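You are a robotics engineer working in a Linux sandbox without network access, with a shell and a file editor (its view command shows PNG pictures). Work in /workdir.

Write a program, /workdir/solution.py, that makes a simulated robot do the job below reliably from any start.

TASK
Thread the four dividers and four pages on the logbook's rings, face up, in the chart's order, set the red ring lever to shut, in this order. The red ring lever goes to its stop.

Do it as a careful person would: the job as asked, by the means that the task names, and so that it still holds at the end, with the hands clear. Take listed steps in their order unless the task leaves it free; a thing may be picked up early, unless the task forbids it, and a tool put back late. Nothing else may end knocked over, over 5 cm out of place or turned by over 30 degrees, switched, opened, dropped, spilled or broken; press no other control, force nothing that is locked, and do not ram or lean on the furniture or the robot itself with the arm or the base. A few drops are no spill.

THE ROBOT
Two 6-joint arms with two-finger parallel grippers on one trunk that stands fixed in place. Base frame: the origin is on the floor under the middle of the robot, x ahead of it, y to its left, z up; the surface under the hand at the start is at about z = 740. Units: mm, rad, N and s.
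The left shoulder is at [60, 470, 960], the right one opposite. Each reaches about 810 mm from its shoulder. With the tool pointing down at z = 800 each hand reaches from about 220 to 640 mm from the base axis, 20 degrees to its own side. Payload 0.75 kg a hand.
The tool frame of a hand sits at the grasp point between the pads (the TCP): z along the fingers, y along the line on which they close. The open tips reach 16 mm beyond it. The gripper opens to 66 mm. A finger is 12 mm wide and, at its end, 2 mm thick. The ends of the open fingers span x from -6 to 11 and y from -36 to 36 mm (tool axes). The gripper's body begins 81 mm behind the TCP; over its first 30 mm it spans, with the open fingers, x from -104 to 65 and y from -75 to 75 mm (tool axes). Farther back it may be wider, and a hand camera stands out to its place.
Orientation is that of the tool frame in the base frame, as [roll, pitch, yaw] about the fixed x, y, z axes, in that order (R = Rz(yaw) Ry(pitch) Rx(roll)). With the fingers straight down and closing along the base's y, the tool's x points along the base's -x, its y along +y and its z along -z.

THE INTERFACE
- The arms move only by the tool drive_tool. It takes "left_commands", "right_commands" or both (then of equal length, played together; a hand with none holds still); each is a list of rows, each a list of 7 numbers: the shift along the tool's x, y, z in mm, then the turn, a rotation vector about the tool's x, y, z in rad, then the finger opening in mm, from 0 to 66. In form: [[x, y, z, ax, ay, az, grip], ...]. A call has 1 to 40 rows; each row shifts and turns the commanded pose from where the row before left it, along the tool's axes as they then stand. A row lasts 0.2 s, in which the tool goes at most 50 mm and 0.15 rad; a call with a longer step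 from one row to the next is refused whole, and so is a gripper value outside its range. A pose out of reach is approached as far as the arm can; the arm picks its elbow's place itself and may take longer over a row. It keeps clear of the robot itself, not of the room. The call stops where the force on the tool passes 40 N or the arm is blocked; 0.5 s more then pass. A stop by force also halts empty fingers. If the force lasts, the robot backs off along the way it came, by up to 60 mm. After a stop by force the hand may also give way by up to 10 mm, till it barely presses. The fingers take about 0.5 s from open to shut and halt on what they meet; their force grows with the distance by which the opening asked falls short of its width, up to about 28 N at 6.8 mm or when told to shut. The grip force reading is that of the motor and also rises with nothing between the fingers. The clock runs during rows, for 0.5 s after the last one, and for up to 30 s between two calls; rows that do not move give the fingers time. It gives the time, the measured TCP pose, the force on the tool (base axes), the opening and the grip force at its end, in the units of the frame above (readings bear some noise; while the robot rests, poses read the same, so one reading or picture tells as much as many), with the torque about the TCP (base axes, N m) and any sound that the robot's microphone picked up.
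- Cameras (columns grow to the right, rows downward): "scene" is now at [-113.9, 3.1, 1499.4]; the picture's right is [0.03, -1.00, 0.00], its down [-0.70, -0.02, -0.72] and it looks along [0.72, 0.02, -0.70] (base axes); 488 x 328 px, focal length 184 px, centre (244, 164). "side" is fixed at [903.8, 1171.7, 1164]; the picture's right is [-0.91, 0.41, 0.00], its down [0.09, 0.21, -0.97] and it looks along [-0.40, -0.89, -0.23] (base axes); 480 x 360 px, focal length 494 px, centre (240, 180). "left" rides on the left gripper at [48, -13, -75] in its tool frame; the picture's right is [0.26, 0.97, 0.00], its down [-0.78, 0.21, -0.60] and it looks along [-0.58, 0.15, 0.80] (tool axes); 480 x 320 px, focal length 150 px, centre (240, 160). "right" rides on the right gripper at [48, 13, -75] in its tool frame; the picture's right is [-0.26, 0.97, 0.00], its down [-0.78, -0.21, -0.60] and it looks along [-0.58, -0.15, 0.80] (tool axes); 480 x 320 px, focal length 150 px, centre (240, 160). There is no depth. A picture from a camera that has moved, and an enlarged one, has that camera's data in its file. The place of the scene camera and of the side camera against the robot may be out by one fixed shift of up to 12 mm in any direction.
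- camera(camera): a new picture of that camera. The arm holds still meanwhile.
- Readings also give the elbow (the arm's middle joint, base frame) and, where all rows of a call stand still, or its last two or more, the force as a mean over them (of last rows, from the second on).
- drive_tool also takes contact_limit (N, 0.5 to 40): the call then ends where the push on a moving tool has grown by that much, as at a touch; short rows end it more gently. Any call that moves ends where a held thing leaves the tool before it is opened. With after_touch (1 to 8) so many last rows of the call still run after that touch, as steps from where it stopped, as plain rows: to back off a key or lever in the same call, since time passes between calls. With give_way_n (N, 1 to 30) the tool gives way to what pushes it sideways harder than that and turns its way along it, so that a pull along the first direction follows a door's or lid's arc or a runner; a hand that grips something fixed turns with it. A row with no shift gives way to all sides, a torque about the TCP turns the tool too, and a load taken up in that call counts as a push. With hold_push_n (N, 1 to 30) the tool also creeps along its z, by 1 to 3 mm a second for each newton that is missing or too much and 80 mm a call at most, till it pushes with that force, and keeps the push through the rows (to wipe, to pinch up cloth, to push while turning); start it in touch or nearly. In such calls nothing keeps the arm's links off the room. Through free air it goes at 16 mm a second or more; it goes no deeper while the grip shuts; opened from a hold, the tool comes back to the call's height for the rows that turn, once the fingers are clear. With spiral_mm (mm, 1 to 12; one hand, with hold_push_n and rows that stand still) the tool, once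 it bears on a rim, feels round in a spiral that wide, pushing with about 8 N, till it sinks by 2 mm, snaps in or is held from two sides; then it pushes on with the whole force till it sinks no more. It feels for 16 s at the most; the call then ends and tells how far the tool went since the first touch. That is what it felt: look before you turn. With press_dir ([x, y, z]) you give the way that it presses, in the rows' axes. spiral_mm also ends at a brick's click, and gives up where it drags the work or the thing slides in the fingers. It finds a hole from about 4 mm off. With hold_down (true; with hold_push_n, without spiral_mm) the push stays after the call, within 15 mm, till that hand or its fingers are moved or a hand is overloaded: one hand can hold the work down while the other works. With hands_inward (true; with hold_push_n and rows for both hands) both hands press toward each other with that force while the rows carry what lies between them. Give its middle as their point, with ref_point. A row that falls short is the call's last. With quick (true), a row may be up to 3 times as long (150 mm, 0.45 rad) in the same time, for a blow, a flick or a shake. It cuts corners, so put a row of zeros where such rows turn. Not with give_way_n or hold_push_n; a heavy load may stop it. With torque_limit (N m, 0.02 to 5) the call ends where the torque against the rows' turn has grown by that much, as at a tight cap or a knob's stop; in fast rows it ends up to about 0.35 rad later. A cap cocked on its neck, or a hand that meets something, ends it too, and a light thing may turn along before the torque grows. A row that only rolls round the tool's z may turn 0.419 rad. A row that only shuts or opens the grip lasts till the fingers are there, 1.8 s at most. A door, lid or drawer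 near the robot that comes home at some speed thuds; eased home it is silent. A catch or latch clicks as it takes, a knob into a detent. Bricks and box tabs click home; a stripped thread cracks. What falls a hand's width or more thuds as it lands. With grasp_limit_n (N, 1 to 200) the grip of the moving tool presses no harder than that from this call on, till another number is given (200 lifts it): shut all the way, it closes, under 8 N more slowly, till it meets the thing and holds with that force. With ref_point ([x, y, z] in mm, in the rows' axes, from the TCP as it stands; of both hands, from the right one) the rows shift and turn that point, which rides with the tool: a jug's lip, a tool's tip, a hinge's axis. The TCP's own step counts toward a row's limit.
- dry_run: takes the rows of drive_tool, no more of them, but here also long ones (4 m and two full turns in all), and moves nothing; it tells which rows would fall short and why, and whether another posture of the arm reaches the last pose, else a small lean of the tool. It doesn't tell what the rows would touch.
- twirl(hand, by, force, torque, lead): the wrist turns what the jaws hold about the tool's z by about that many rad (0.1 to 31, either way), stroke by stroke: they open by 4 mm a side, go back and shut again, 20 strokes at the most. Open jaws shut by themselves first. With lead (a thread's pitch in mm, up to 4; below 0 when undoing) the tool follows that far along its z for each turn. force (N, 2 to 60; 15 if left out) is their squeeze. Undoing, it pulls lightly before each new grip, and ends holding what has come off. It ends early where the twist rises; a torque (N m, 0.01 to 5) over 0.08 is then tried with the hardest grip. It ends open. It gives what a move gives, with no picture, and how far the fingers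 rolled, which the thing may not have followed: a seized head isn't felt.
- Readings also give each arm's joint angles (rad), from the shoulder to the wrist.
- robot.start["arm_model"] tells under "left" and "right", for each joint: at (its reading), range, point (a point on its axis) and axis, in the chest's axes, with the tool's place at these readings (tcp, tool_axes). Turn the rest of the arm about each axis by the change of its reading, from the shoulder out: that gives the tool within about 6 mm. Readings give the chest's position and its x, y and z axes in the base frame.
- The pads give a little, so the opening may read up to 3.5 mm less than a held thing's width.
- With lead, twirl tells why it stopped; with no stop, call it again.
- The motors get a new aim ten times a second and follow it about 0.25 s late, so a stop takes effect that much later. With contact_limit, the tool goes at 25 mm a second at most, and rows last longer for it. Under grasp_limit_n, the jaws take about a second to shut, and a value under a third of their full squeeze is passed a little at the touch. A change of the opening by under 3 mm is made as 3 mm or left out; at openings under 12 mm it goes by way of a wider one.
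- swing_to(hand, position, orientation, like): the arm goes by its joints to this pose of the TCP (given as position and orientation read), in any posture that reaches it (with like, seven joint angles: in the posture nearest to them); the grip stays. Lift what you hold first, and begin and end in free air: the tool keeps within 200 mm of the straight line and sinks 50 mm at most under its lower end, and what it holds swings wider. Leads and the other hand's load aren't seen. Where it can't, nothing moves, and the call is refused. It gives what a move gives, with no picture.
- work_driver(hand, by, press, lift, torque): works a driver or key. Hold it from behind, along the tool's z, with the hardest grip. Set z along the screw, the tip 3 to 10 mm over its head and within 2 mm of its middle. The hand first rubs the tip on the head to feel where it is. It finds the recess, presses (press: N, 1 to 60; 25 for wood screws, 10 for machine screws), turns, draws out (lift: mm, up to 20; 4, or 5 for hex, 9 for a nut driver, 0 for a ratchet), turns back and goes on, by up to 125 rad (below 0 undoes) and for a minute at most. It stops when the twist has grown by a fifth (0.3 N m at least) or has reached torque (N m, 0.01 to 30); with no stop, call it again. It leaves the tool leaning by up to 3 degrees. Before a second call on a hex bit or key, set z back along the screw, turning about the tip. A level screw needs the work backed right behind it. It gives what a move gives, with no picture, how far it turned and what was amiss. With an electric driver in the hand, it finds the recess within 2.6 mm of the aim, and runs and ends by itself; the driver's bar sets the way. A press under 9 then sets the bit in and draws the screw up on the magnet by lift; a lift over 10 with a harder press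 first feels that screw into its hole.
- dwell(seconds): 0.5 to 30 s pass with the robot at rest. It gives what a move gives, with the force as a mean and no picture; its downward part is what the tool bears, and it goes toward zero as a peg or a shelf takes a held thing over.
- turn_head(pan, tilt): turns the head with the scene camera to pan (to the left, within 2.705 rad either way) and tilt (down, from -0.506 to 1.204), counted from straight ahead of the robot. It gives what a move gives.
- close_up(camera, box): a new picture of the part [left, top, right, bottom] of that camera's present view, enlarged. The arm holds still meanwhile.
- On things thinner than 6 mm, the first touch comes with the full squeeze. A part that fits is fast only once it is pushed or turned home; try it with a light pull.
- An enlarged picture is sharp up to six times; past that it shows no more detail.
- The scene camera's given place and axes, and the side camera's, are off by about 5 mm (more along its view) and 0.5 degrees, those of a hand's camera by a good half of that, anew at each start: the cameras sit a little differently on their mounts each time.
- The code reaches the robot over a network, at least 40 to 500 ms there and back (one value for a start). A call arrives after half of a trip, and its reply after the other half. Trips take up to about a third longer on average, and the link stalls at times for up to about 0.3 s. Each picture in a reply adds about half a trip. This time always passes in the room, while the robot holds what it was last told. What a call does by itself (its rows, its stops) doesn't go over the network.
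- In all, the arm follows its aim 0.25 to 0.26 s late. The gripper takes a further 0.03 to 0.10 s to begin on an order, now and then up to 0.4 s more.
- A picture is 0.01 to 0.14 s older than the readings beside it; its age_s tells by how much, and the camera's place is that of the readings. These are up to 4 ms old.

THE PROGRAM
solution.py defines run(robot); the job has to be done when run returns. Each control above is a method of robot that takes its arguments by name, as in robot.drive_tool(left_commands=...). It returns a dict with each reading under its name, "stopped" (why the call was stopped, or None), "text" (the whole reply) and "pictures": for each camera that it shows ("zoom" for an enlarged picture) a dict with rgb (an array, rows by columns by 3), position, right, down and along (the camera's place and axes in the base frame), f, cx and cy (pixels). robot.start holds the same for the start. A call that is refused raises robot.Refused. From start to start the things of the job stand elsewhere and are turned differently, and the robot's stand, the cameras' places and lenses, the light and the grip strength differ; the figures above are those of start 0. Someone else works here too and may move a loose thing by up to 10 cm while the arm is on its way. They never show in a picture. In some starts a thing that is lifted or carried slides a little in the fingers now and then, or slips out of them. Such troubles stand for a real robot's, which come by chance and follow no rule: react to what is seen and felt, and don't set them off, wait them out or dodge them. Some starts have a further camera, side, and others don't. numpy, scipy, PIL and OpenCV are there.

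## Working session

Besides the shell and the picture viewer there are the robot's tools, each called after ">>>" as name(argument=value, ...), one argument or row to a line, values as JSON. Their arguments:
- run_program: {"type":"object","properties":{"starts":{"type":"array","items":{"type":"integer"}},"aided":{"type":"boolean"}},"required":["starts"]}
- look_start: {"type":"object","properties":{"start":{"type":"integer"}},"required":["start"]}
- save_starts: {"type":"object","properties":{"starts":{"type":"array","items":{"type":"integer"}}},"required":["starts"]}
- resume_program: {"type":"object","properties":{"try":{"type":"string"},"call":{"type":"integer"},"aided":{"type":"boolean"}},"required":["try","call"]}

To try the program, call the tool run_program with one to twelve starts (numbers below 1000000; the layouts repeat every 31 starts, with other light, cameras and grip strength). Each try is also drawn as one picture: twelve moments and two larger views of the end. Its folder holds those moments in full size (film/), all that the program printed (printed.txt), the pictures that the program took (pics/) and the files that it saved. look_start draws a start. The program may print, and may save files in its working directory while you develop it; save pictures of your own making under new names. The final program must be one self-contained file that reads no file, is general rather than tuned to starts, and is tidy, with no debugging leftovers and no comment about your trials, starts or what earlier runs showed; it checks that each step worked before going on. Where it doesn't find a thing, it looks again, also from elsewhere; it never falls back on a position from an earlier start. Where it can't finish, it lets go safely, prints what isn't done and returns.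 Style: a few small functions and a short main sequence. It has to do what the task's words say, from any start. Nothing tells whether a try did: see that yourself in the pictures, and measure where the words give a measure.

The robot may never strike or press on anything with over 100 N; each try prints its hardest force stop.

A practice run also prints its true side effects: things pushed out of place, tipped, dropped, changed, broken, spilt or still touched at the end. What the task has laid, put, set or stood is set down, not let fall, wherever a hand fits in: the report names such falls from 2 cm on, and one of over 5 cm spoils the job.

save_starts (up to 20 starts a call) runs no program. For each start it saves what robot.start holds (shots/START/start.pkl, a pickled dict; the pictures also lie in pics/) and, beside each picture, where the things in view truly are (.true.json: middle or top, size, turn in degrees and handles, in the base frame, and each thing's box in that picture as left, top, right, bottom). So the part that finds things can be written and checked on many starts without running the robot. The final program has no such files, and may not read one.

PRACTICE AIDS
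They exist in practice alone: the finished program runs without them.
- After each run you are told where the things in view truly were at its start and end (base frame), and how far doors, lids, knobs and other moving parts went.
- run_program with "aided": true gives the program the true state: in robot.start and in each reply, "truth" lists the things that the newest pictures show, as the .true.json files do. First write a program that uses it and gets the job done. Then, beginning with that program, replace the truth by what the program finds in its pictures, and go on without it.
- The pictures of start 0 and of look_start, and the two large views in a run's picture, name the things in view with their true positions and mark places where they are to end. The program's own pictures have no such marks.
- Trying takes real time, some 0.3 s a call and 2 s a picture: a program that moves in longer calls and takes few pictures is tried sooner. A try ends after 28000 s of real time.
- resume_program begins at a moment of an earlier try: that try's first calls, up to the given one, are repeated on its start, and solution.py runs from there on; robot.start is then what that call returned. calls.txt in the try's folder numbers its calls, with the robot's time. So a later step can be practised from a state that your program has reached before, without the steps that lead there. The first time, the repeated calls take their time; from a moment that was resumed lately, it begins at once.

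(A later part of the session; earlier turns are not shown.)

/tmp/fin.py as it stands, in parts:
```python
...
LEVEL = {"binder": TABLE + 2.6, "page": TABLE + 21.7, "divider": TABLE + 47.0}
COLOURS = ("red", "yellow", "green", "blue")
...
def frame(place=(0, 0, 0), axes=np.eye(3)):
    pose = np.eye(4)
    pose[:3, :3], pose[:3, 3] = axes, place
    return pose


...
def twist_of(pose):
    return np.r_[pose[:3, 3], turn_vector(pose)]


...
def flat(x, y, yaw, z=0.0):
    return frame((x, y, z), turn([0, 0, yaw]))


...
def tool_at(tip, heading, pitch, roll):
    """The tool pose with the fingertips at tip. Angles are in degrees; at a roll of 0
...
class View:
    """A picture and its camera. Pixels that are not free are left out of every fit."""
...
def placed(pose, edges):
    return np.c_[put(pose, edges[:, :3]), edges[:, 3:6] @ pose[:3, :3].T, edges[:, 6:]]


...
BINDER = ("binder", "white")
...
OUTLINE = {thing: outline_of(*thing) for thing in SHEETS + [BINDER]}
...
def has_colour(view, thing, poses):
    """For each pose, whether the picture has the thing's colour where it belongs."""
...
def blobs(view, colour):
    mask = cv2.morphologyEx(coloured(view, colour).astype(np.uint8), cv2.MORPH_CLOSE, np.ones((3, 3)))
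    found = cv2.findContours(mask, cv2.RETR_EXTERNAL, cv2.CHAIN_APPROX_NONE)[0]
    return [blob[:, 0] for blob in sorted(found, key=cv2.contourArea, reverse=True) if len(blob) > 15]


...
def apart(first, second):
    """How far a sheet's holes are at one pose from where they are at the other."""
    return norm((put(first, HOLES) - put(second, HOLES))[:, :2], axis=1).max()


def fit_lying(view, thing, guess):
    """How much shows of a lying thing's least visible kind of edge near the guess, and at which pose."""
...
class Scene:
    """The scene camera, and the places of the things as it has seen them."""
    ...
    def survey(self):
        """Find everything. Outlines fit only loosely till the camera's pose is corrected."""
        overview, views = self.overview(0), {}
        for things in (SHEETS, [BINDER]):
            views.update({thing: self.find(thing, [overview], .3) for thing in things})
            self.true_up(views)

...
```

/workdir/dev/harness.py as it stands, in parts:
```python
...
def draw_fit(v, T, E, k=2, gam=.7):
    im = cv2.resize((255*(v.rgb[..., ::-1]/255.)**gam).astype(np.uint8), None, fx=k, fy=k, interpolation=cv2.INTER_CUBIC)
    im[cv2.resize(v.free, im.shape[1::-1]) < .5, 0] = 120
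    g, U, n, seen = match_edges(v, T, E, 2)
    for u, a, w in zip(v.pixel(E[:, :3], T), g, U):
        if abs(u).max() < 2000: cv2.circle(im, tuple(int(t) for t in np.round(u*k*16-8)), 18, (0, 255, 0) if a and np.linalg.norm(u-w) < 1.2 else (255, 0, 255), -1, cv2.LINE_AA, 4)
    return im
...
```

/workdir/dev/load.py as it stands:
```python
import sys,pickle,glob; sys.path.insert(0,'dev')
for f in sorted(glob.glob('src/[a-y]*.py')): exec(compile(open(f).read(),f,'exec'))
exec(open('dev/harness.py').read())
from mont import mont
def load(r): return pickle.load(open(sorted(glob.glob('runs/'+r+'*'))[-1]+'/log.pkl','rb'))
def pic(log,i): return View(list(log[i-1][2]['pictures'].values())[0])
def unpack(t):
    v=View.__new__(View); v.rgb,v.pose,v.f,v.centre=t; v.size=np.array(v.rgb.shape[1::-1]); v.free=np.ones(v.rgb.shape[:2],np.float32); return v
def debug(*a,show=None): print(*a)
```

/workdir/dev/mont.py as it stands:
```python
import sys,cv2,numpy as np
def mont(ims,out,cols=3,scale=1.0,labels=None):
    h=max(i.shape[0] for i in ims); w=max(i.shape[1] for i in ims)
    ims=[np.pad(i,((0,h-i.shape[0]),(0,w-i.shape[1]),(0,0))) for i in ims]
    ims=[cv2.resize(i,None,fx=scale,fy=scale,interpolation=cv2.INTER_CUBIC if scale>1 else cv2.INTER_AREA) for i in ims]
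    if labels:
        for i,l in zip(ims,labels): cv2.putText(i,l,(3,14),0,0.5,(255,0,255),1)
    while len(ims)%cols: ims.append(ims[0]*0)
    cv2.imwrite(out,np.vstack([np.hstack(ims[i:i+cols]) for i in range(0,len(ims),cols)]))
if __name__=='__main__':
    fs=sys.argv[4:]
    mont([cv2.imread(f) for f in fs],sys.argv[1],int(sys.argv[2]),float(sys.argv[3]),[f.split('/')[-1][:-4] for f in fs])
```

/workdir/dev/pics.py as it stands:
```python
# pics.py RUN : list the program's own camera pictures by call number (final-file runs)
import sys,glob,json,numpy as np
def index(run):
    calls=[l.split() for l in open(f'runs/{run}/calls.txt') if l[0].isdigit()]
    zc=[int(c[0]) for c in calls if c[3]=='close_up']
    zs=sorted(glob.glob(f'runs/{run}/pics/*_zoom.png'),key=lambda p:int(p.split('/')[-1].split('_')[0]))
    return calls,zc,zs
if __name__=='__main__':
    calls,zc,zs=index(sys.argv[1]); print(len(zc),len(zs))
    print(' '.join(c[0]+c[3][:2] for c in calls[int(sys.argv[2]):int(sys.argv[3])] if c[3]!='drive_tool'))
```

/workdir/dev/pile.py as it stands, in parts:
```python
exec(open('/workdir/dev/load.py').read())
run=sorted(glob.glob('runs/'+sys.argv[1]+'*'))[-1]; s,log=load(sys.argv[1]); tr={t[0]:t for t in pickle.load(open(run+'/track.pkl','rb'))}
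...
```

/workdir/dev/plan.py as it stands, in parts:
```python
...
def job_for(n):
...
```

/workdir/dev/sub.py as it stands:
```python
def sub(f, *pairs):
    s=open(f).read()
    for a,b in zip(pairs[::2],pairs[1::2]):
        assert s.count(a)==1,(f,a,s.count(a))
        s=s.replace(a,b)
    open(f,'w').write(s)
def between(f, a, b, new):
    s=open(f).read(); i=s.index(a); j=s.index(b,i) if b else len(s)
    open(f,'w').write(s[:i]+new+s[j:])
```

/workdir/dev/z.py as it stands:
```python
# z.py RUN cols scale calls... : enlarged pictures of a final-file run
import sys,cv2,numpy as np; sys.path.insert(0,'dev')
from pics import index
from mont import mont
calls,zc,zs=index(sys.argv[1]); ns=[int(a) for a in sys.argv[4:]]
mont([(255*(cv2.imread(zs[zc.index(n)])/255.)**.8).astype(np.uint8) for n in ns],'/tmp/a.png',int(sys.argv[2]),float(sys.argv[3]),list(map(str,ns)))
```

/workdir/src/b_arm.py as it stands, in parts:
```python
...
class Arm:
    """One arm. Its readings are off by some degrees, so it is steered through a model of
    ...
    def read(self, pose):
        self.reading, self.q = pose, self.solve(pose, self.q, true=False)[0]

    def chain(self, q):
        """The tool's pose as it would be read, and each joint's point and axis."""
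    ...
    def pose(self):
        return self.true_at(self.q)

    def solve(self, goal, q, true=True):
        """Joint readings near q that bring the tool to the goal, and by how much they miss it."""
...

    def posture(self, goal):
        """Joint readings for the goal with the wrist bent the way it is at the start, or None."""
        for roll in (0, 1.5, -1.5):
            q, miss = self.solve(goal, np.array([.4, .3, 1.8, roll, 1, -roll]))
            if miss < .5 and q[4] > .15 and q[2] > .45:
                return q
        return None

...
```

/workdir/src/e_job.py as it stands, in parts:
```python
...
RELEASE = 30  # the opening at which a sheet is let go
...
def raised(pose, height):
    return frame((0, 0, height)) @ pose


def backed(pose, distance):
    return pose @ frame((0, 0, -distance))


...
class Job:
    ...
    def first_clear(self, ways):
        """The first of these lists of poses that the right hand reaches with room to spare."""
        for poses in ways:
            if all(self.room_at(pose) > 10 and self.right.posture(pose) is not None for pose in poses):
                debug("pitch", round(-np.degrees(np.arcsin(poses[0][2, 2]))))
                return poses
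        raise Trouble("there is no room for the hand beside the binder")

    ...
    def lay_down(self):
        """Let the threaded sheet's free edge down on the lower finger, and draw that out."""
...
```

View /tmp/b.png

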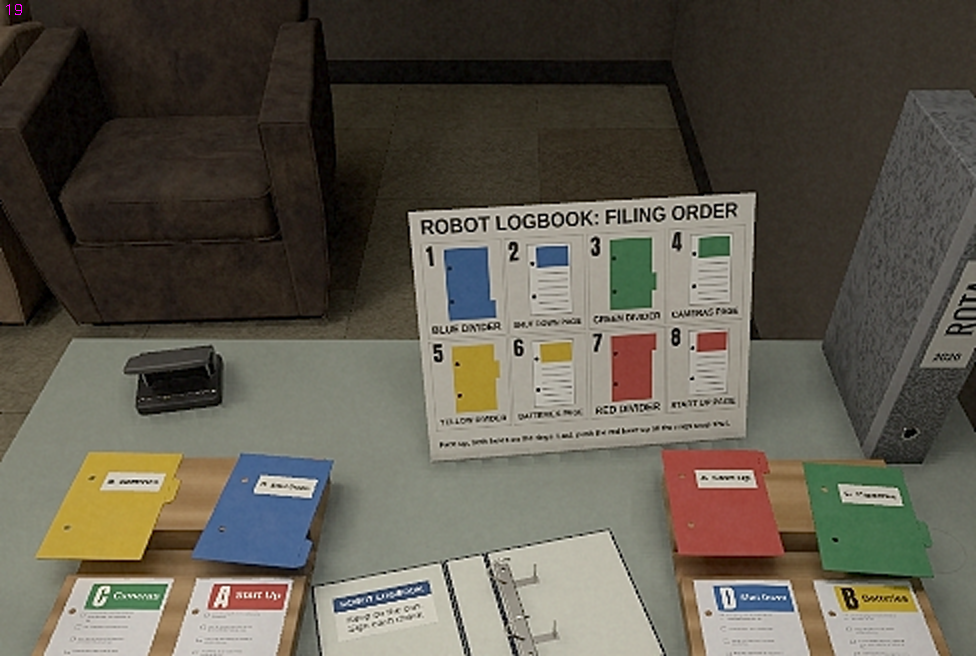

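View /tmp/a.png

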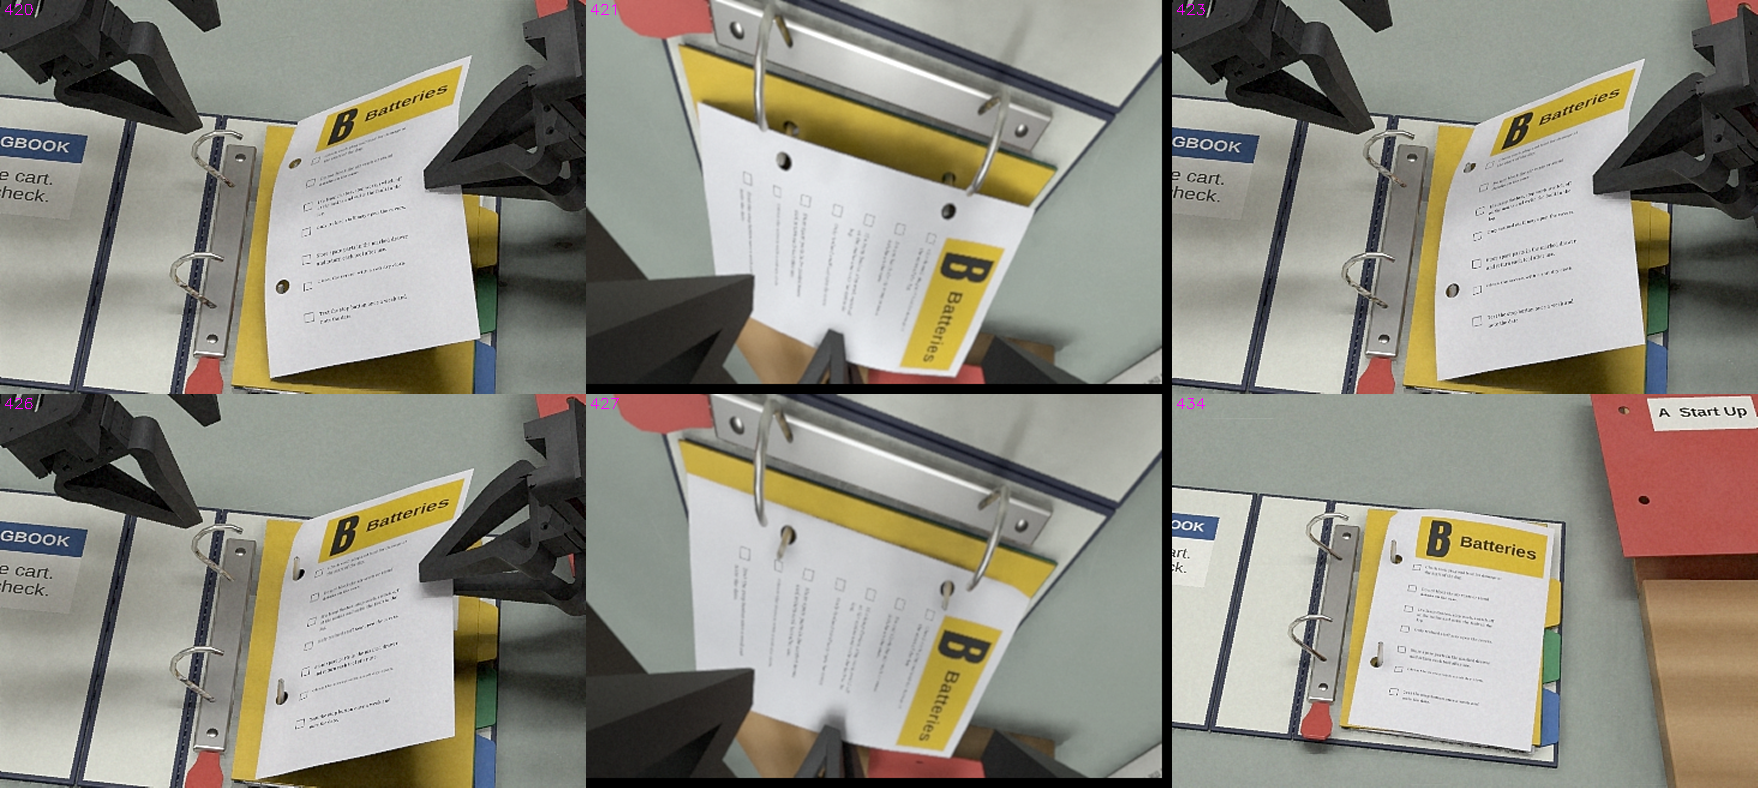

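```bash
cd /workdir && cat > dev/zv.py <<'EOF'
exec(open('/workdir/dev/load.py').read())
import json
from pics import index
def zview(path):
    d=json.load(open(path[:-3]+'json')); d['rgb']=cv2.imread(path)[...,::-1]; return View(d)
def zcall(run,n):
    calls,zc,zs=index(run); return zview(zs[zc.index(n)])
EOF
cat > /tmp/t.py <<'EOF'
exec(open('/workdir/dev/zv.py').read())
np.set_printoptions(precision=2)
view=zcall('047_start731159',19)
paper = (view.rgb.min(2) > .75 * view.rgb.max(2)) & (view.rgb.min(2) > 90)
for colour in COLOURS:
    for blob in blobs(view, colour)[:7]:
        inside = cv2.fillConvexPoly(np.zeros(paper.shape, np.uint8), cv2.convexHull(blob), 1)
        around = cv2.dilate(inside, np.ones((9, 9))) > cv2.dilate(inside, np.ones((5, 5)))
        print(colour,blob.mean(0),inside.sum(),round(paper[around].mean(),2),np.median(view.rgb[around],0),np.median(view.rgb[inside>0],0))
B=flat(450,-62,np.radians(-7),LEVEL['binder'])@frame((0,32,0))
s,B=fit_lying(zcall('047_start587269',433),BINDER,B); print(s)
v=zcall('047_start587269',434); th=('page','yellow')
s,P=fit_lying(v,th,raised(B,6)); print(s,apart(P,B),has_colour(v,th,[P,raised(B,6)]),twist_of(inv(B)@P))
mont([draw_fit(v,v.pose,placed(p,OUTLINE[th])) for p in (P,raised(B,6))],'/tmp/a.png',2,.8)
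EOF
python3 /tmp/t.py
```

```text
red [360.33 251.72] 2989 0.06 [83.04 81.35 64.56] [140.03  54.84  46.07]
red [315.86 182.86] 706 0.85 [142.45 135.9  122.48] [117.91  43.68  36.29]
red [121.13 298.5 ] 489 0.66 [162.96 151.16 141.94] [151.5   76.65  69.35]
red [355.55 170.4 ] 139 0.98 [141.6  134.87 121.9 ] [115.01  43.13  35.63]
yellow [ 56.1  253.46] 2863 0.56 [113.52 113.89  97.99] [173.82 140.57  43.82]
yellow [237.01 188.8 ] 702 0.93 [153.51 147.29 132.52] [149.77 120.93  30.7 ]
yellow [436.49 298.87] 463 0.51 [131.39 119.75 106.23] [145.5  121.46  33.72]
yellow [277.62 175.88] 128 0.99 [148.42 142.16 128.7 ] [144.   116.41  31.6 ]
green [433.43 260.4 ] 2933 0.0 [81.55 79.56 56.89] [49.47 88.99 55.11]
green [315.25 136.43] 776 0.9 [148.76 142.12 128.85] [44.69 83.15 50.79]
green [ 66.44 297.71] 342 0.66 [173.22 166.85 146.3 ] [ 64.78 107.69  68.58]
green [356.86 122.93] 146 0.97 [145.03 139.62 126.36] [43.4  80.19 49.11]
green [ 45.6  298.16] 45 0.88 [178.04 172.71 163.47] [ 74.53 103.28  71.53]
blue [132.85 256.11] 2915 0.27 [94.23 72.81 56.04] [ 56.39  81.95 122.69]
blue [233.92 141.75] 820 0.92 [153.4  146.96 133.55] [ 41.14  66.57 102.67]
blue [380.45 298.82] 368 0.65 [166.29 156.21 147.24] [ 51.25  75.99 115.9 ]
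blue [189.32 298.3 ] 292 1.0 [180.36 177.59 159.54] [64.05 74.63 92.41]
blue [275.74 127.67] 151 0.99 [153.65 147.19 133.61] [40.58 65.26 99.75]
blue [358.96 298.5 ] 38 0.91 [175.   172.48 168.33] [ 64.99  82.6  110.79]
0.5412844036697247
0.5 4.206992559046341 [ True  True] [ 0.41  2.03  6.    0.    0.   -0.05]
```

View /tmp/a.png

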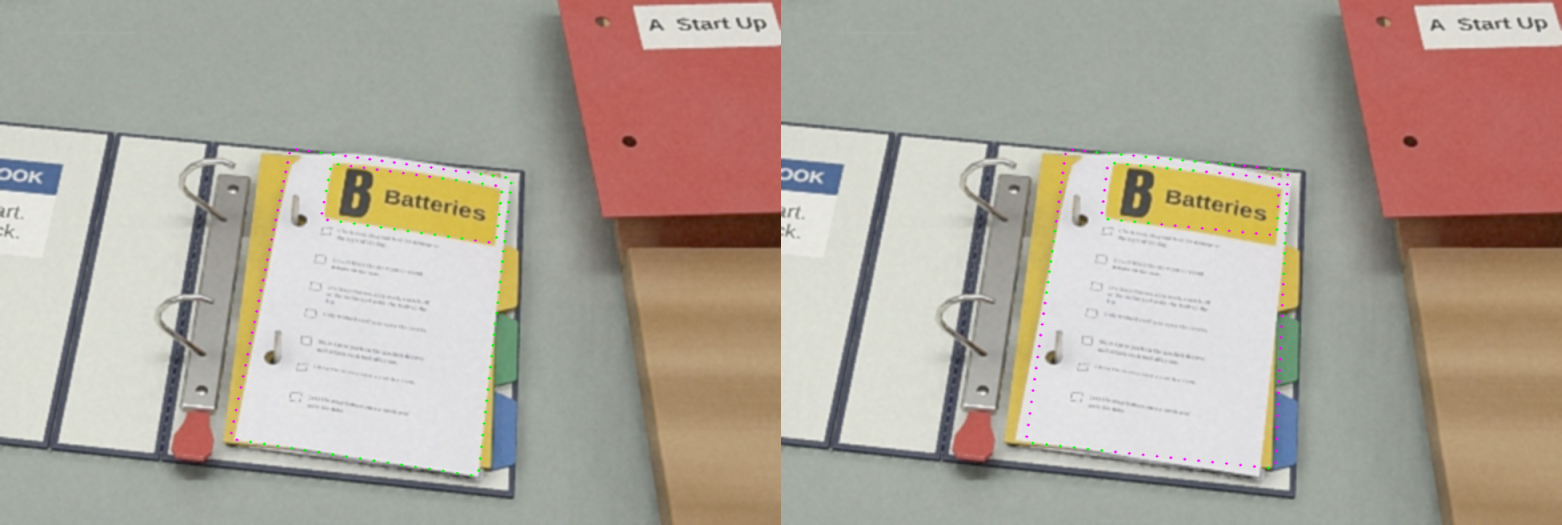

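```bash
cd /workdir && cat > dev/surv.py <<'EOF'
# the survey of final-file runs, redone from their pictures; saves correction, places and the checks' pictures
exec(open('/workdir/dev/zv.py').read())
def debug(*a,**k): pass
def raw(path):
    d=json.load(open(path[:-3]+'json')); d['rgb']=cv2.imread(path)[...,::-1]; return d
class F:
    def __init__(s,run): s.calls,s.zc,s.zs=index(run); s.i=0; s.run=run
    def turn_head(s,**k): pass
    def camera(s,**k): return {'pictures':{'scene':raw(sorted(glob.glob(f'runs/{s.run}/pics/*_scene.png'))[-1])}}
    def close_up(s,**k): s.i+=1; return {'pictures':{'zoom':raw(s.zs[s.i-1])}}
for run in sorted(glob.glob('runs/'+sys.argv[1]+'*')):
    run=run[5:]; f=F(run); S=Scene(f); S.survey()
    pickle.dump((S.correction,S.places,f.zs[f.i]),open(f'cases/surv_{run}.pkl','wb'))
EOF
export OPENBLAS_NUM_THREADS=1 OMP_NUM_THREADS=1
(python3 dev/surv.py 042 & python3 dev/surv.py 047; wait); ls cases/surv* | wc -l
for r in 350418 362138 777041; do echo $r; grep -n swing_to runs/047_start$r/calls.txt | cut -d' ' -f1 | cut -d: -f2 | tr '\n' ' '; done
```

```text
24
350418
90 93 700 703 714 717 728 731 362138
614 617 777041
175 177 
```

```bash
cd /workdir; python3 dev/pics.py 047_start350418 688 756; python3 dev/pics.py 047_start362138 600 650; python3 dev/pics.py 047_start777041 140 180; cat > /tmp/t.py <<'EOF'
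exec(open('/workdir/dev/zv.py').read())
np.set_printoptions(precision=2)
ORDER=[(k,c) for c in ('blue','green','yellow','red') for k in ('divider','page')]
for f in sorted(glob.glob('cases/surv_*.pkl')):
    run=f[11:-4]; corr,places,chart=pickle.load(open(f,'rb')); view=zview(chart)
    calls,zc,zs=index(run); names=''.join({'drive_tool':'d','close_up':'z'}.get(c[3],'x') for c in calls)
    import re
    at=[m.end()-1 for m in re.finditer('zzdddddzz',names)]
    B=places[BINDER]; out=[]
    for k,(n,th) in enumerate(zip(at,ORDER)):
        vb,v=zcall(run,n),zcall(run,n+1); vb.pose=vb.pose@corr; v.pose=v.pose@corr
        sb,B=fit_lying(vb,BINDER,B); s,P=fit_lying(v,th,raised(B,k+1))
        out.append(f'{sb:.2f}/{s:.2f}/{apart(P,B):.1f}'+('' if has_colour(v,th,[P]).all() else '!'))
    print(run[9:],int(np.percentile(view.rgb,99)),*out)
EOF
OPENBLAS_NUM_THREADS=1 python3 /tmp/t.py
```

```text
222 222
690cl 691cl 692cl 693dr 695ca 697ca 700sw 703sw 704cl 705cl 706cl 707dr 709ca 711ca 714sw 717sw 718cl 719cl 720cl 721dr 723ca 725ca 728sw 731sw 732cl 733cl 734cl 735dr 737ca 739ca 754cl 755cl
183 183
604cl 605cl 606cl 607dr 609ca 611ca 614sw 617sw 618cl 619cl 620cl 621dr 623ca 625ca 647cl 648cl
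200 200
141cl 142cl 144cl 145cl 148cl 149cl 152cl 153cl 157cl 158cl 160cl 161cl 163cl 164cl 166cl 167cl 169cl 170cl 175sw 177sw 178cl 179cl 180cl
187723 203 0.99/0.86/2.1 0.99/1.00/2.0 0.99/0.86/2.6 0.98/1.00/2.1 0.96/0.88/1.9 0.95/0.75/1.4 0.93/0.89/1.8 0.92/1.00/2.0
193057 243 0.98/0.88/1.5 0.98/0.81/1.8 0.98/0.88/2.4 0.98/0.67/2.0 0.95/0.88/1.4 0.95/0.86/1.9 0.92/0.88/1.9 0.88/0.98/2.2
459136 195 0.97/0.89/1.6 0.97/1.00/2.1 0.94/0.88/1.5 0.93/0.00/14.3! 0.92/0.16/12.3! 0.92/0.00/1.8!
459670 215 0.99/0.88/0.6 0.99/1.00/1.5 0.97/0.88/2.1 0.97/1.00/1.2 0.94/0.89/1.7 0.94/0.67/1.5 0.91/0.89/1.2 0.91/1.00/1.8
473181 228 0.96/0.88/1.9 0.96/0.98/2.0 0.94/0.86/1.4 0.94/1.00/2.2 0.90/0.88/1.6 0.89/0.92/2.3 0.87/0.88/1.3 0.87/1.00/1.1
516011 241 0.99/0.88/2.0 0.99/1.00/2.0 0.99/0.89/2.1 0.99/0.97/2.2 0.99/0.89/1.8 0.99/0.92/2.1 0.96/0.88/1.6 0.92/1.00/1.9
568766 254 0.99/0.88/1.5 0.99/1.00/2.0 0.99/0.86/1.8 0.98/0.00/12.5! 0.97/0.50/10.0! 0.95/0.00/13.3! 0.97/0.37/5.6!
596812 191 0.97/0.84/2.4 0.97/0.94/2.1 0.95/0.37/6.8! 0.89/0.00/12.3! 0.89/0.41/3.5!
793710 252 0.98/0.89/1.3 0.98/0.97/2.1 0.98/0.88/1.4 0.98/1.00/2.1 0.95/0.88/2.2 0.96/0.86/2.1 0.93/0.88/1.9 0.88/0.42/1.7
868737 206 0.98/0.88/1.0 0.97/1.00/2.1 0.95/0.86/1.7 0.95/1.00/2.2 0.95/0.89/2.5 0.95/0.94/2.1 0.92/0.89/1.8 0.92/1.00/2.1
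870553 202 0.96/0.88/1.4 0.96/1.00/1.2 0.92/0.88/1.9 0.92/1.00/2.1 0.89/0.93/1.9 0.89/0.83/1.9 0.87/0.88/1.7 0.87/0.78/2.2
879570 229 0.96/0.88/1.8 0.96/0.00/10.2! 0.92/0.00/9.1! 0.91/0.23/16.5! 0.91/0.23/14.0!
202174 206 0.97/0.89/1.7 0.97/1.00/2.0 0.99/0.86/2.2 0.99/1.00/2.1 0.96/0.89/2.3 0.96/0.78/1.8 0.95/0.88/1.7 0.94/1.00/1.8
350418 206 0.98/0.89/1.7 0.98/0.96/1.9 0.98/0.86/1.5 0.98/1.00/2.1 0.95/0.89/2.2 0.95/0.86/2.0 0.90/0.88/2.5 0.91/0.75/1.6
362138 202 0.98/0.88/2.1 0.97/0.94/2.0 0.98/0.84/1.6 0.98/1.00/2.1 0.97/0.89/1.8 0.97/0.81/2.1 0.92/0.88/2.0 0.92/0.86/2.0
36875 222 0.98/0.88/1.9 0.99/0.96/2.0 0.95/0.88/2.2 0.96/0.97/2.1 0.93/0.84/2.0 0.93/0.69/2.5 0.89/0.89/1.9 0.89/1.00/2.0
383169 217 0.98/0.86/2.1 0.98/1.00/2.0 0.97/0.88/1.6 0.97/0.81/1.8 0.95/0.89/1.8 0.95/0.75/2.0 0.92/0.88/1.8 0.91/0.97/1.0
569693 198 0.97/0.88/1.1 0.97/0.67/1.6 0.94/0.88/1.4 0.94/0.67/1.2 0.94/0.89/0.8 0.91/1.00/1.8 0.89/0.88/1.2 0.94/0.91/0.5
572926 249 0.98/0.88/1.8 0.99/0.94/2.1 0.98/0.86/1.3 0.95/0.00/12.5! 0.96/0.59/7.9! 0.93/0.00/13.5! 0.92/0.37/7.5!
587269 204 0.96/0.88/1.9 0.96/1.00/1.9 0.92/0.88/2.4 0.92/1.00/1.9 0.89/0.89/0.5 0.91/0.14/3.6
613582 208 0.98/0.89/2.1 0.98/1.00/2.1 0.96/0.88/1.9 0.96/1.00/2.0 0.93/0.89/1.0 0.93/1.00/1.7 0.90/0.88/1.5 0.91/1.00/2.0
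701590 211 0.99/0.88/2.3 0.99/0.83/2.1 0.96/0.82/1.8 0.96/1.00/2.2 0.95/0.88/1.6 0.95/0.50/2.3 0.92/0.88/2.3 0.92/0.72/1.9
731159 183
777041 244 0.97/0.91/2.7 0.94/0.00/11.0! 0.94/0.03/10.9! 0.92/0.00/8.9! 0.92/0.13/22.3!
```

```bash
cd /workdir && python3 - <<'EOF'
import sys,cv2,numpy as np,json,glob; sys.path.insert(0,'dev')
from mont import mont
def last(run,n): return sorted(glob.glob(f'runs/{run}/pics/*right.png'),key=lambda p:int(p.split('/')[-1].split('_')[0]))[-n:]
fs=last('047_start350418',8); fs=[fs[0],fs[1],fs[7]]+last('047_start362138',4)[:2]+last('047_start362138',1)
for f in fs: print(f,json.load(open(f[:-3]+'json'))['position'])
mont([cv2.imread(f) for f in fs],'/tmp/a.png',3,1.2)
EOF
```

```text
runs/047_start350418/pics/751_right.png [270.2, -19.2, 869.7]
runs/047_start350418/pics/753_right.png [240.4, -14.0, 823.3]
runs/047_start350418/pics/796_right.png [242.5, -16.3, 824.2]
runs/047_start362138/pics/662_right.png [260.4, -30.2, 881.2]
runs/047_start362138/pics/664_right.png [231.0, -22.5, 830.2]
runs/047_start362138/pics/678_right.png [225.8, -27.1, 824.3]
```

View /tmp/a.png

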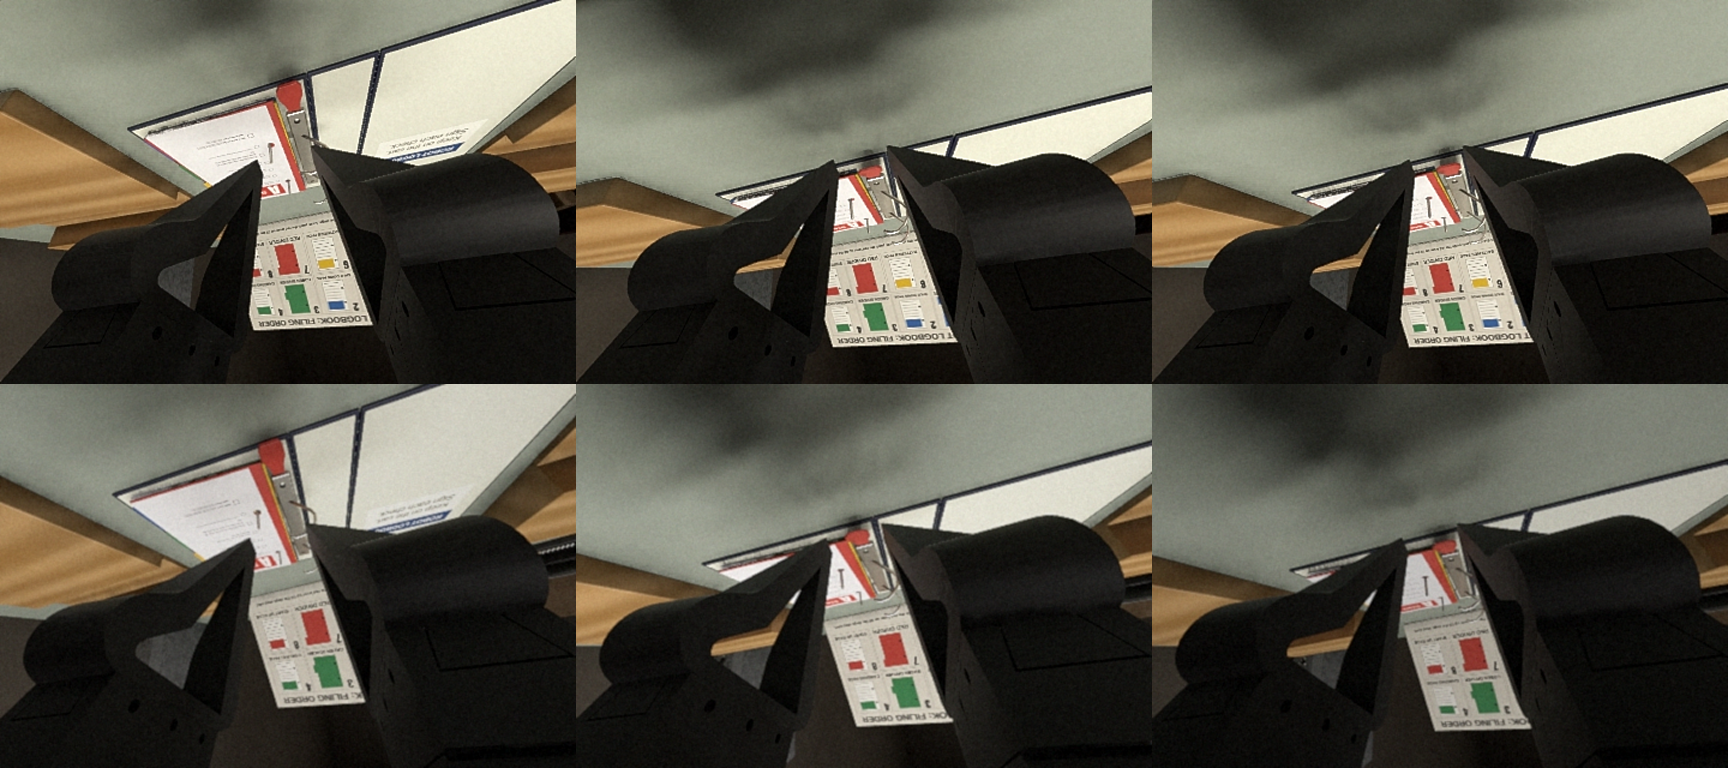

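```bash
cd /workdir && sed -n 165,180p runs/047_start777041/calls.txt | tr '\n' ';'; echo; cat dev/plan.py | head -30; cat > /tmp/t.py <<'EOF'
exec(open('/workdir/dev/plan.py').read())
np.set_printoptions(precision=2)
def debug(*a,**k): pass
j,T=job_for(26); j.places.pop(('divider','blue')); j.places.pop(('page','blue')); j.pile=1
edge=-98; start,ends=0,(0,-30,-60)
poses = j.first_clear(
    [raised(j.places[BINDER], j.pile) @ tool_at(tip, heading, pitch, 0) @ frame((0, RELEASE / 2, 0))
     for tip in (((start + x) / 2, edge + 13, z / 2 + 22), (x, edge + 5, z), (x, edge - 14, z))]
    for z, x, heading, pitch in product(range(13, 55, 5), ends, (90, 70, 50), range(30, 61, 3)))
print(j.right.limits)
q=j.right.posture(poses[0])
for p in poses+[raised(poses[-1], 50), raised(backed(poses[-1], 30), 110),backed(poses[-1],40),raised(backed(poses[-1],40),150)]:
    q,m=j.right.solve(p,q); print(p[:3,3],p[:3,2],q,round(m,1))
EOF
OPENBLAS_NUM_THREADS=1 python3 /tmp/t.py
```

```text
165 245.0 s drive_tool;166 245.2 s close_up;167 245.5 s close_up;168 247.6 s drive_tool;169 247.8 s close_up;170 248.1 s close_up;171 250.7 s drive_tool;172 258.2 s drive_tool;173 260.2 s drive_tool;174 263.7 s drive_tool;175 264.6 s swing_to;176 270.4 s drive_tool;177 271.3 s swing_to;178 271.5 s close_up;179 271.8 s close_up;180 272.2 s close_up;
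exec(open('dev/load.py').read())
import json
def job_for(n):
    class R: start=pickle.load(open(f'shots/{n}/start.pkl','rb'))
    T={}
    for f in glob.glob(f'shots/{n}/pics/*.true.json'):
        d=json.load(open(f)); d=d if isinstance(d,list) else d.get('things',d)
        T.update({t['name']:t for t in d})
    j=Job.__new__(Job); j.left,j.right=Arm(R,'left'),Arm(R,'right'); j.places=true_places(T); j.pile=0; j.tried=[]
    j.blocks=[b for c in COLOURS for b in rack_boxes(j.places['page',c])]
    return j,T
ORDER=[(k,c) for c in ('blue','green','yellow','red') for k in ('divider','page')]
[[-3.02 -1.79  0.06 -3.02 -1.8  -3.02]
 [ 3.02  1.19  3.08  3.02  2.17  3.02]]
[ 499.38 -120.09  793.69] [ 0.46  0.3  -0.84] [ 0.7   0.66  1.65 -0.24  0.27  1.9 ] 0.0
[ 497.04 -127.75  778.19] [ 0.46  0.3  -0.84] [ 0.69  0.67  1.68 -0.27  0.22  1.93] 0.0
[ 491.49 -145.91  778.19] [ 0.46  0.3  -0.84] [ 0.66  0.64  1.75 -0.26  0.18  1.9 ] 0.0
[ 491.49 -145.91  828.19] [ 0.46  0.3  -0.84] [ 0.66  0.53  1.75 -0.16  0.3   1.79] 0.0
[ 477.78 -154.81  913.35] [ 0.46  0.3  -0.84] [ 0.67  0.32  1.75 -0.1   0.5   1.73] 0.0
[ 473.22 -157.78  811.74] [ 0.46  0.3  -0.84] [ 0.67  0.51  1.85 -0.23  0.21  1.87] 0.0
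[ 473.22 -157.78  961.74] [ 0.46  0.3  -0.84] [ 0.67  0.24  1.7  -0.08  0.63  1.71] 0.0
```

```bash
cd /workdir && cat > dev/t_lay.py <<'EOF'
exec(open('/workdir/dev/plan.py').read())
np.set_printoptions(precision=2)
def debug(*a,**k): INFO.append(a[1:])
def play(self,ps):
    ps=list(ps); QS.append(np.array(ps)); self.q=ps[-1]; self.aim=self.chain(ps[-1])[0]
Arm.play=play
j,T=job_for(int(sys.argv[1])); j.pile=int(sys.argv[2])
for th in ORDER[:j.pile+1]: j.places.pop(th)
rng=np.random.default_rng(0)
class S: thing=th
for k in range(int(sys.argv[3])):
    a=j.right; a.errors=rng.normal(size=24)*a.SPREAD*np.repeat([.8,.3,.5,.5,.5,.5],[6,6,3,3,3,3]); INFO=[];QS=[]
    a.q=a.posture(j.places[BINDER]@tool_at((0,-72,55),90,25,0))
    if a.q is None: print('none'); continue
    a.aim=a.chain(a.q)[0]; j.sheet=S
    try: j.lay_down(); r='ok'
    except Trouble as t: r=str(t)
    print(r,INFO,[len(q) for q in QS],'q5 min',min(q[:,4].min() for q in QS).round(2) if QS else 0,QS[1][-1] if len(QS)>1 else 0)
EOF
OPENBLAS_NUM_THREADS=1 timeout 500 python3 dev/t_lay.py 26 1 24; python3 dev/z.py 047_start777041 3 1 169 170 179
```

```text
a way is out of the right arm's reach [(57,), (array([  0., -93.,  13.]),)] [2, 37] q5 min -0.27 [ 0.64  0.62  1.72  2.95 -0.17 -1.34]
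a way is out of the right arm's reach [(57,), (array([  0., -93.,  13.]),)] [2, 37] q5 min -0.27 [ 0.62  0.65  1.77  2.91 -0.18 -1.25]
a way is out of the right arm's reach [(57,), (array([  0., -93.,  13.]),)] [2, 36] q5 min -0.28 [ 0.59  0.58  1.73  2.94 -0.18 -1.28]
a way is out of the right arm's reach [(57,), (array([  0., -93.,  13.]),)] [2, 37] q5 min -0.26 [ 0.62  0.61  1.67  2.94 -0.16 -1.29]
a way is out of the right arm's reach [(57,), (array([  0., -93.,  13.]),)] [2, 37] q5 min -0.32 [ 0.64  0.69  1.78  2.97 -0.22 -1.33]
a way is out of the right arm's reach [(57,), (array([  0., -93.,  13.]),)] [2, 36] q5 min -0.27 [ 0.64  0.58  1.79  2.85 -0.17 -1.12]
a way is out of the right arm's reach [(57,), (array([  0., -93.,  13.]),)] [2, 37] q5 min -0.24 [ 0.64  0.63  1.86  2.91 -0.14 -1.31]
a way is out of the right arm's reach [(60,), (array([ -0., -93.,  13.]),)] [2, 39] q5 min -0.4 [ 0.59  0.62  1.68  3.   -0.3  -1.37]
ok [(57,), (array([  0., -93.,  13.]),)] [2, 36, 5] q5 min -0.42 [ 0.61  0.62  1.8   2.8  -0.11 -1.2 ]
ok [(57,), (array([  0., -93.,  13.]),)] [2, 80, 5] q5 min 0.17 [ 0.66  0.64  1.8  -0.34  0.18  1.94]
a way is out of the right arm's reach [(60,), (array([ -0., -93.,  13.]),)] [2, 39] q5 min -0.43 [ 0.62  0.6   1.68  2.99 -0.33 -1.33]
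ok [(54,), (array([  0., -93.,  13.]),)] [2, 35, 5] q5 min -0.37 [ 0.67  0.58  1.81  2.65 -0.06 -0.97]
a way is out of the right arm's reach [(60,), (array([ -0., -93.,  13.]),)] [2] q5 min 0.81 0
a way is out of the right arm's reach [(57,), (array([  0., -93.,  13.]),)] [2, 37] q5 min -0.25 [ 0.61  0.66  1.71  2.87 -0.15 -1.23]
a way is out of the right arm's reach [(54,), (array([  0., -93.,  13.]),)] [2, 35] q5 min -0.17 [ 0.66  0.66  1.75  2.68 -0.08 -0.98]
a way is out of the right arm's reach [(57,), (array([  0., -93.,  13.]),)] [2, 36] q5 min -0.24 [ 0.71  0.56  1.76  2.91 -0.14 -1.22]
a way is out of the right arm's reach [(57,), (array([  0., -93.,  13.]),)] [2, 36] q5 min -0.23 [ 0.71  0.68  1.8   2.85 -0.13 -1.19]
ok [(57,), (array([  0., -93.,  13.]),)] [2, 37, 5] q5 min -0.48 [ 0.68  0.62  1.77  2.79 -0.16 -1.08]
ok [(54,), (array([  0., -93.,  13.]),)] [2, 34, 5] q5 min -0.34 [ 0.62  0.61  1.82  2.52 -0.03 -0.98]
ok [(57,), (array([  0., -93.,  13.]),)] [2, 79, 5] q5 min 0.23 [ 0.69  0.54  1.76 -0.2   0.23  1.88]
a way is out of the right arm's reach [(57,), (array([  0., -93.,  13.]),)] [2, 37] q5 min -0.23 [ 0.64  0.58  1.77  2.9  -0.13 -1.22]
a way is out of the right arm's reach [(60,), (array([ -0., -93.,  13.]),)] [2, 39] q5 min -0.39 [ 0.61  0.6   1.74  2.95 -0.29 -1.3 ]
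ok [(57,), (array([  0., -93.,  13.]),)] [2, 37, 5] q5 min -0.48 [ 0.67  0.59  1.75  2.84 -0.17 -1.29]
a way is out of the right arm's reach [(57,), (array([  0., -93.,  13.]),)] [2, 37] q5 min -0.27 [ 0.65  0.63  1.82  2.87 -0.16 -1.17]
```

View /tmp/a.png

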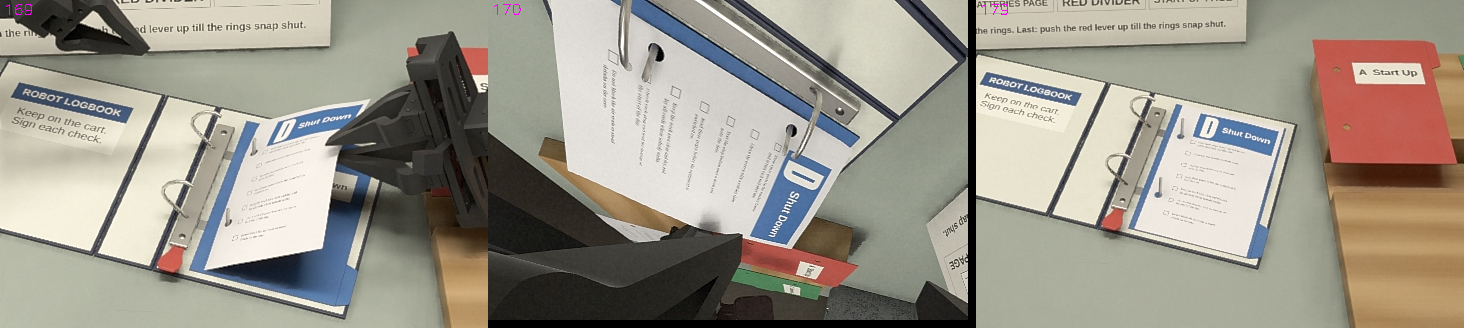

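```bash
cd /workdir && python3 - <<'EOF'
exec(open('dev/sub.py').read())
sub('src/b_arm.py','''    def posture(self, goal):
        """Joint readings for the goal with the wrist bent the way it is at the start, or None."""''',
'''    def posture(self, goal, bend=.15):
        """Joint readings for the goal with the wrist bent that far the way it is at the start, or None."""''',
'q[4] > .15 and','q[4] > bend and')
sub('src/e_job.py','self.right.posture(pose) is not None for pose in poses','self.right.posture(pose, BEND) is not None for pose in poses')
EOF
cat > dev/t_lay2.py <<'EOF'
exec(open('/workdir/dev/plan.py').read())
def debug(*a,**k): INFO.append(a[1])
def play(self,ps):
    ps=list(ps); QS.append(np.array(ps)); self.q=ps[-1]; self.aim=self.chain(ps[-1])[0]
Arm.play=play
BEND=float(sys.argv[1])
for n in range(31):
    j,T=job_for(n); out=[]
    for j.pile,th in enumerate(ORDER):
        j.places.pop(th)
        if j.pile not in (0,1,4,5,7): continue
        class S: thing=th
        a=j.right; INFO=[];QS=[]
        a.q=a.posture(j.places[BINDER]@tool_at((0 if th[0]=='page' else -60,-72,55),90,25,0))
        a.aim=a.chain(a.q)[0]; j.sheet=S
        try: j.lay_down(); r=''
        except Trouble as t: r='!'
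        out.append(f'{r}p{INFO[0]},x{INFO[1][0]:.0f},z{INFO[1][2]:.0f},q{min(q[:,4].min() for q in QS):.2f}' if INFO else 'NONE')
    print(n,*out,flush=True)
EOF
export OPENBLAS_NUM_THREADS=1 OMP_NUM_THREADS=1
(timeout 550 python3 dev/t_lay2.py .15 > /tmp/l1.txt 2>&1 & timeout 550 python3 dev/t_lay2.py .4 > /tmp/l2.txt 2>&1; wait); wc -l /tmp/l1.txt /tmp/l2.txt; grep -E 'q(-|0\.[0-4])|!|NONE' /tmp/l1.txt; echo; diff /tmp/l1.txt /tmp/l2.txt | grep '^>'
```

```text
  31 /tmp/l1.txt
  31 /tmp/l2.txt
  62 total
0 p48,x-60,z13,q0.20 p51,x-60,z13,q0.16 p39,x-60,z13,q0.27 p45,x-60,z13,q0.20 p57,x-0,z13,q0.71
2 p48,x-60,z13,q0.58 p48,x0,z13,q0.36 p39,x-60,z13,q0.69 p42,x-0,z13,q0.43 p39,x0,z13,q0.74
3 p54,x-60,z13,q0.43 p51,x-60,z13,q0.43 p42,x-60,z13,q0.51 p48,x-60,z13,q0.45 p60,x0,z13,q0.86
4 p48,x-60,z13,q0.47 p48,x-0,z13,q0.54 p39,x-60,z13,q0.61 p42,x-0,z13,q0.60 p39,x-0,z13,q0.65
5 p45,x-60,z13,q0.55 p45,x0,z13,q0.34 p39,x-60,z13,q0.64 p57,x0,z13,q0.57 p39,x0,z13,q0.68
6 p45,x-60,z13,q0.49 p45,x0,z13,q0.54 p39,x-60,z13,q0.59 p39,x0,z13,q0.62 p39,x0,z13,q0.62
7 p51,x-60,z18,q0.57 p57,x0,z13,q0.15 p45,x-60,z13,q0.62 p48,x-0,z13,q0.38 p45,x0,z13,q0.70
9 p60,x-60,z18,q0.51 p57,x-30,z13,q0.56 p51,x-60,z13,q0.55 p54,x0,z13,q0.36 p48,x0,z13,q0.67
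11 p45,x-60,z13,q0.59 p45,x0,z13,q0.37 p39,x-60,z13,q0.66 p39,x0,z13,q0.47 p39,x0,z13,q0.72
12 p51,x-60,z18,q0.43 p54,x-60,z13,q0.41 p45,x-60,z13,q0.46 p48,x-60,z13,q0.44 p39,x0,z13,q0.30
13 p48,x-60,z23,q0.76 p60,x-30,z13,q0.47 p51,x-60,z13,q0.71 p51,x-30,z13,q0.49 p54,x-0,z13,q0.80
14 p48,x-60,z13,q0.49 p60,x0,z13,q0.17 p39,x-60,z13,q0.61 p60,x0,z13,q0.18 p39,x-0,z13,q0.66
15 p54,x-60,z13,q0.58 p48,x-30,z13,q0.19 p42,x-60,z13,q0.72 p42,x-30,z13,q0.23 p39,x0,z13,q0.58
16 p51,x-60,z13,q0.43 p48,x-60,z13,q0.44 p42,x-60,z13,q0.49 p45,x-60,z13,q0.47 p60,x-0,z13,q0.86
17 p51,x-60,z13,q0.41 p51,x-60,z13,q0.41 p42,x-60,z13,q0.56 p48,x-60,z13,q0.46 p57,x-0,z13,q0.70
18 p57,x-60,z18,q0.32 p54,x-60,z13,q0.29 p48,x-60,z13,q0.31 p48,x-60,z13,q0.32 p39,x-30,z13,q0.71
19 p45,x-60,z13,q0.57 p48,x-30,z13,q0.30 p39,x-60,z13,q0.64 p45,x-30,z13,q0.33 p39,x-0,z13,q0.70
23 p48,x-60,z23,q0.67 p57,x-60,z13,q0.60 p51,x-60,z13,q0.63 p54,x-30,z13,q0.40 p48,x0,z13,q0.75
25 p60,x-60,z13,q0.63 p48,x0,z13,q0.22 p45,x-60,z13,q0.73 p42,x0,z13,q0.31 p39,x0,z13,q0.88
26 p42,x-60,z13,q0.50 !p57,x0,z13,q-0.28 p39,x-60,z13,q0.53 !p57,x0,z13,q-0.29 p39,x0,z13,q0.59
27 p54,x-60,z13,q0.53 p51,x-30,z13,q0.36 p42,x-60,z13,q0.69 p48,x-30,z13,q0.40 p39,x0,z13,q0.78
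28 p51,x-60,z13,q0.67 p60,x-30,z13,q0.45 p42,x-60,z13,q0.76 p45,x-30,z13,q0.50 p39,x0,z13,q0.87
30 p54,x-60,z13,q0.52 p51,x0,z13,q0.35 p42,x-60,z13,q0.65 p45,x-0,z13,q0.41 p39,x0,z13,q0.75

> 0 p42,x-60,z18,q0.25 p45,x-60,z28,q0.48 p39,x-60,z13,q0.27 p45,x-60,z23,q0.48 p57,x-0,z13,q0.71
> 2 p48,x-60,z13,q0.58 p60,x-0,z13,q0.40 p39,x-60,z13,q0.69 p42,x-0,z13,q0.44 p39,x0,z13,q0.74
> 5 p45,x-60,z13,q0.55 p42,x-30,z13,q0.62 p39,x-60,z13,q0.64 p57,x0,z13,q0.57 p39,x0,z13,q0.68
> 7 p51,x-60,z18,q0.57 p51,x-30,z13,q0.60 p45,x-60,z13,q0.62 p45,x-30,z13,q0.66 p45,x0,z13,q0.70
> 9 p60,x-60,z18,q0.51 p57,x-30,z13,q0.56 p51,x-60,z13,q0.55 p60,x-0,z13,q0.39 p48,x0,z13,q0.67
> 11 p45,x-60,z13,q0.59 p42,x-30,z13,q0.65 p39,x-60,z13,q0.66 p39,x0,z13,q0.47 p39,x0,z13,q0.72
> 12 p51,x-60,z18,q0.43 p54,x-60,z13,q0.41 p45,x-60,z13,q0.46 p48,x-60,z13,q0.44 p54,x-30,z13,q0.76
> 14 p48,x-60,z13,q0.49 p48,x-30,z13,q0.52 p39,x-60,z13,q0.61 p45,x-30,z13,q0.55 p39,x-0,z13,q0.66
> 15 p54,x-60,z13,q0.58 p51,x-60,z13,q0.60 p42,x-60,z13,q0.72 p48,x-60,z13,q0.64 p39,x0,z13,q0.58
> 18 p33,x-60,z28,q0.56 p54,x-60,z28,q0.58 p39,x-60,z18,q0.46 p54,x-60,z23,q0.58 p39,x-30,z13,q0.71
> 19 p45,x-60,z13,q0.57 p45,x-60,z13,q0.56 p39,x-60,z13,q0.64 p42,x-60,z13,q0.60 p39,x-0,z13,q0.70
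> 25 p60,x-60,z13,q0.63 p54,x-30,z13,q0.70 p45,x-60,z13,q0.73 p48,x-30,z13,q0.74 p39,x0,z13,q0.88
> 26 p42,x-60,z13,q0.50 p54,x-30,z13,q0.46 p39,x-60,z13,q0.54 p48,x-30,z13,q0.47 p39,x0,z13,q0.59
> 27 p54,x-60,z13,q0.53 p48,x-60,z13,q0.60 p42,x-60,z13,q0.69 p48,x-30,z13,q0.40 p39,x0,z13,q0.78
> 30 p54,x-60,z13,q0.52 p48,x-30,z13,q0.61 p42,x-60,z13,q0.65 p45,x-0,z13,q0.41 p39,x0,z13,q0.75
```

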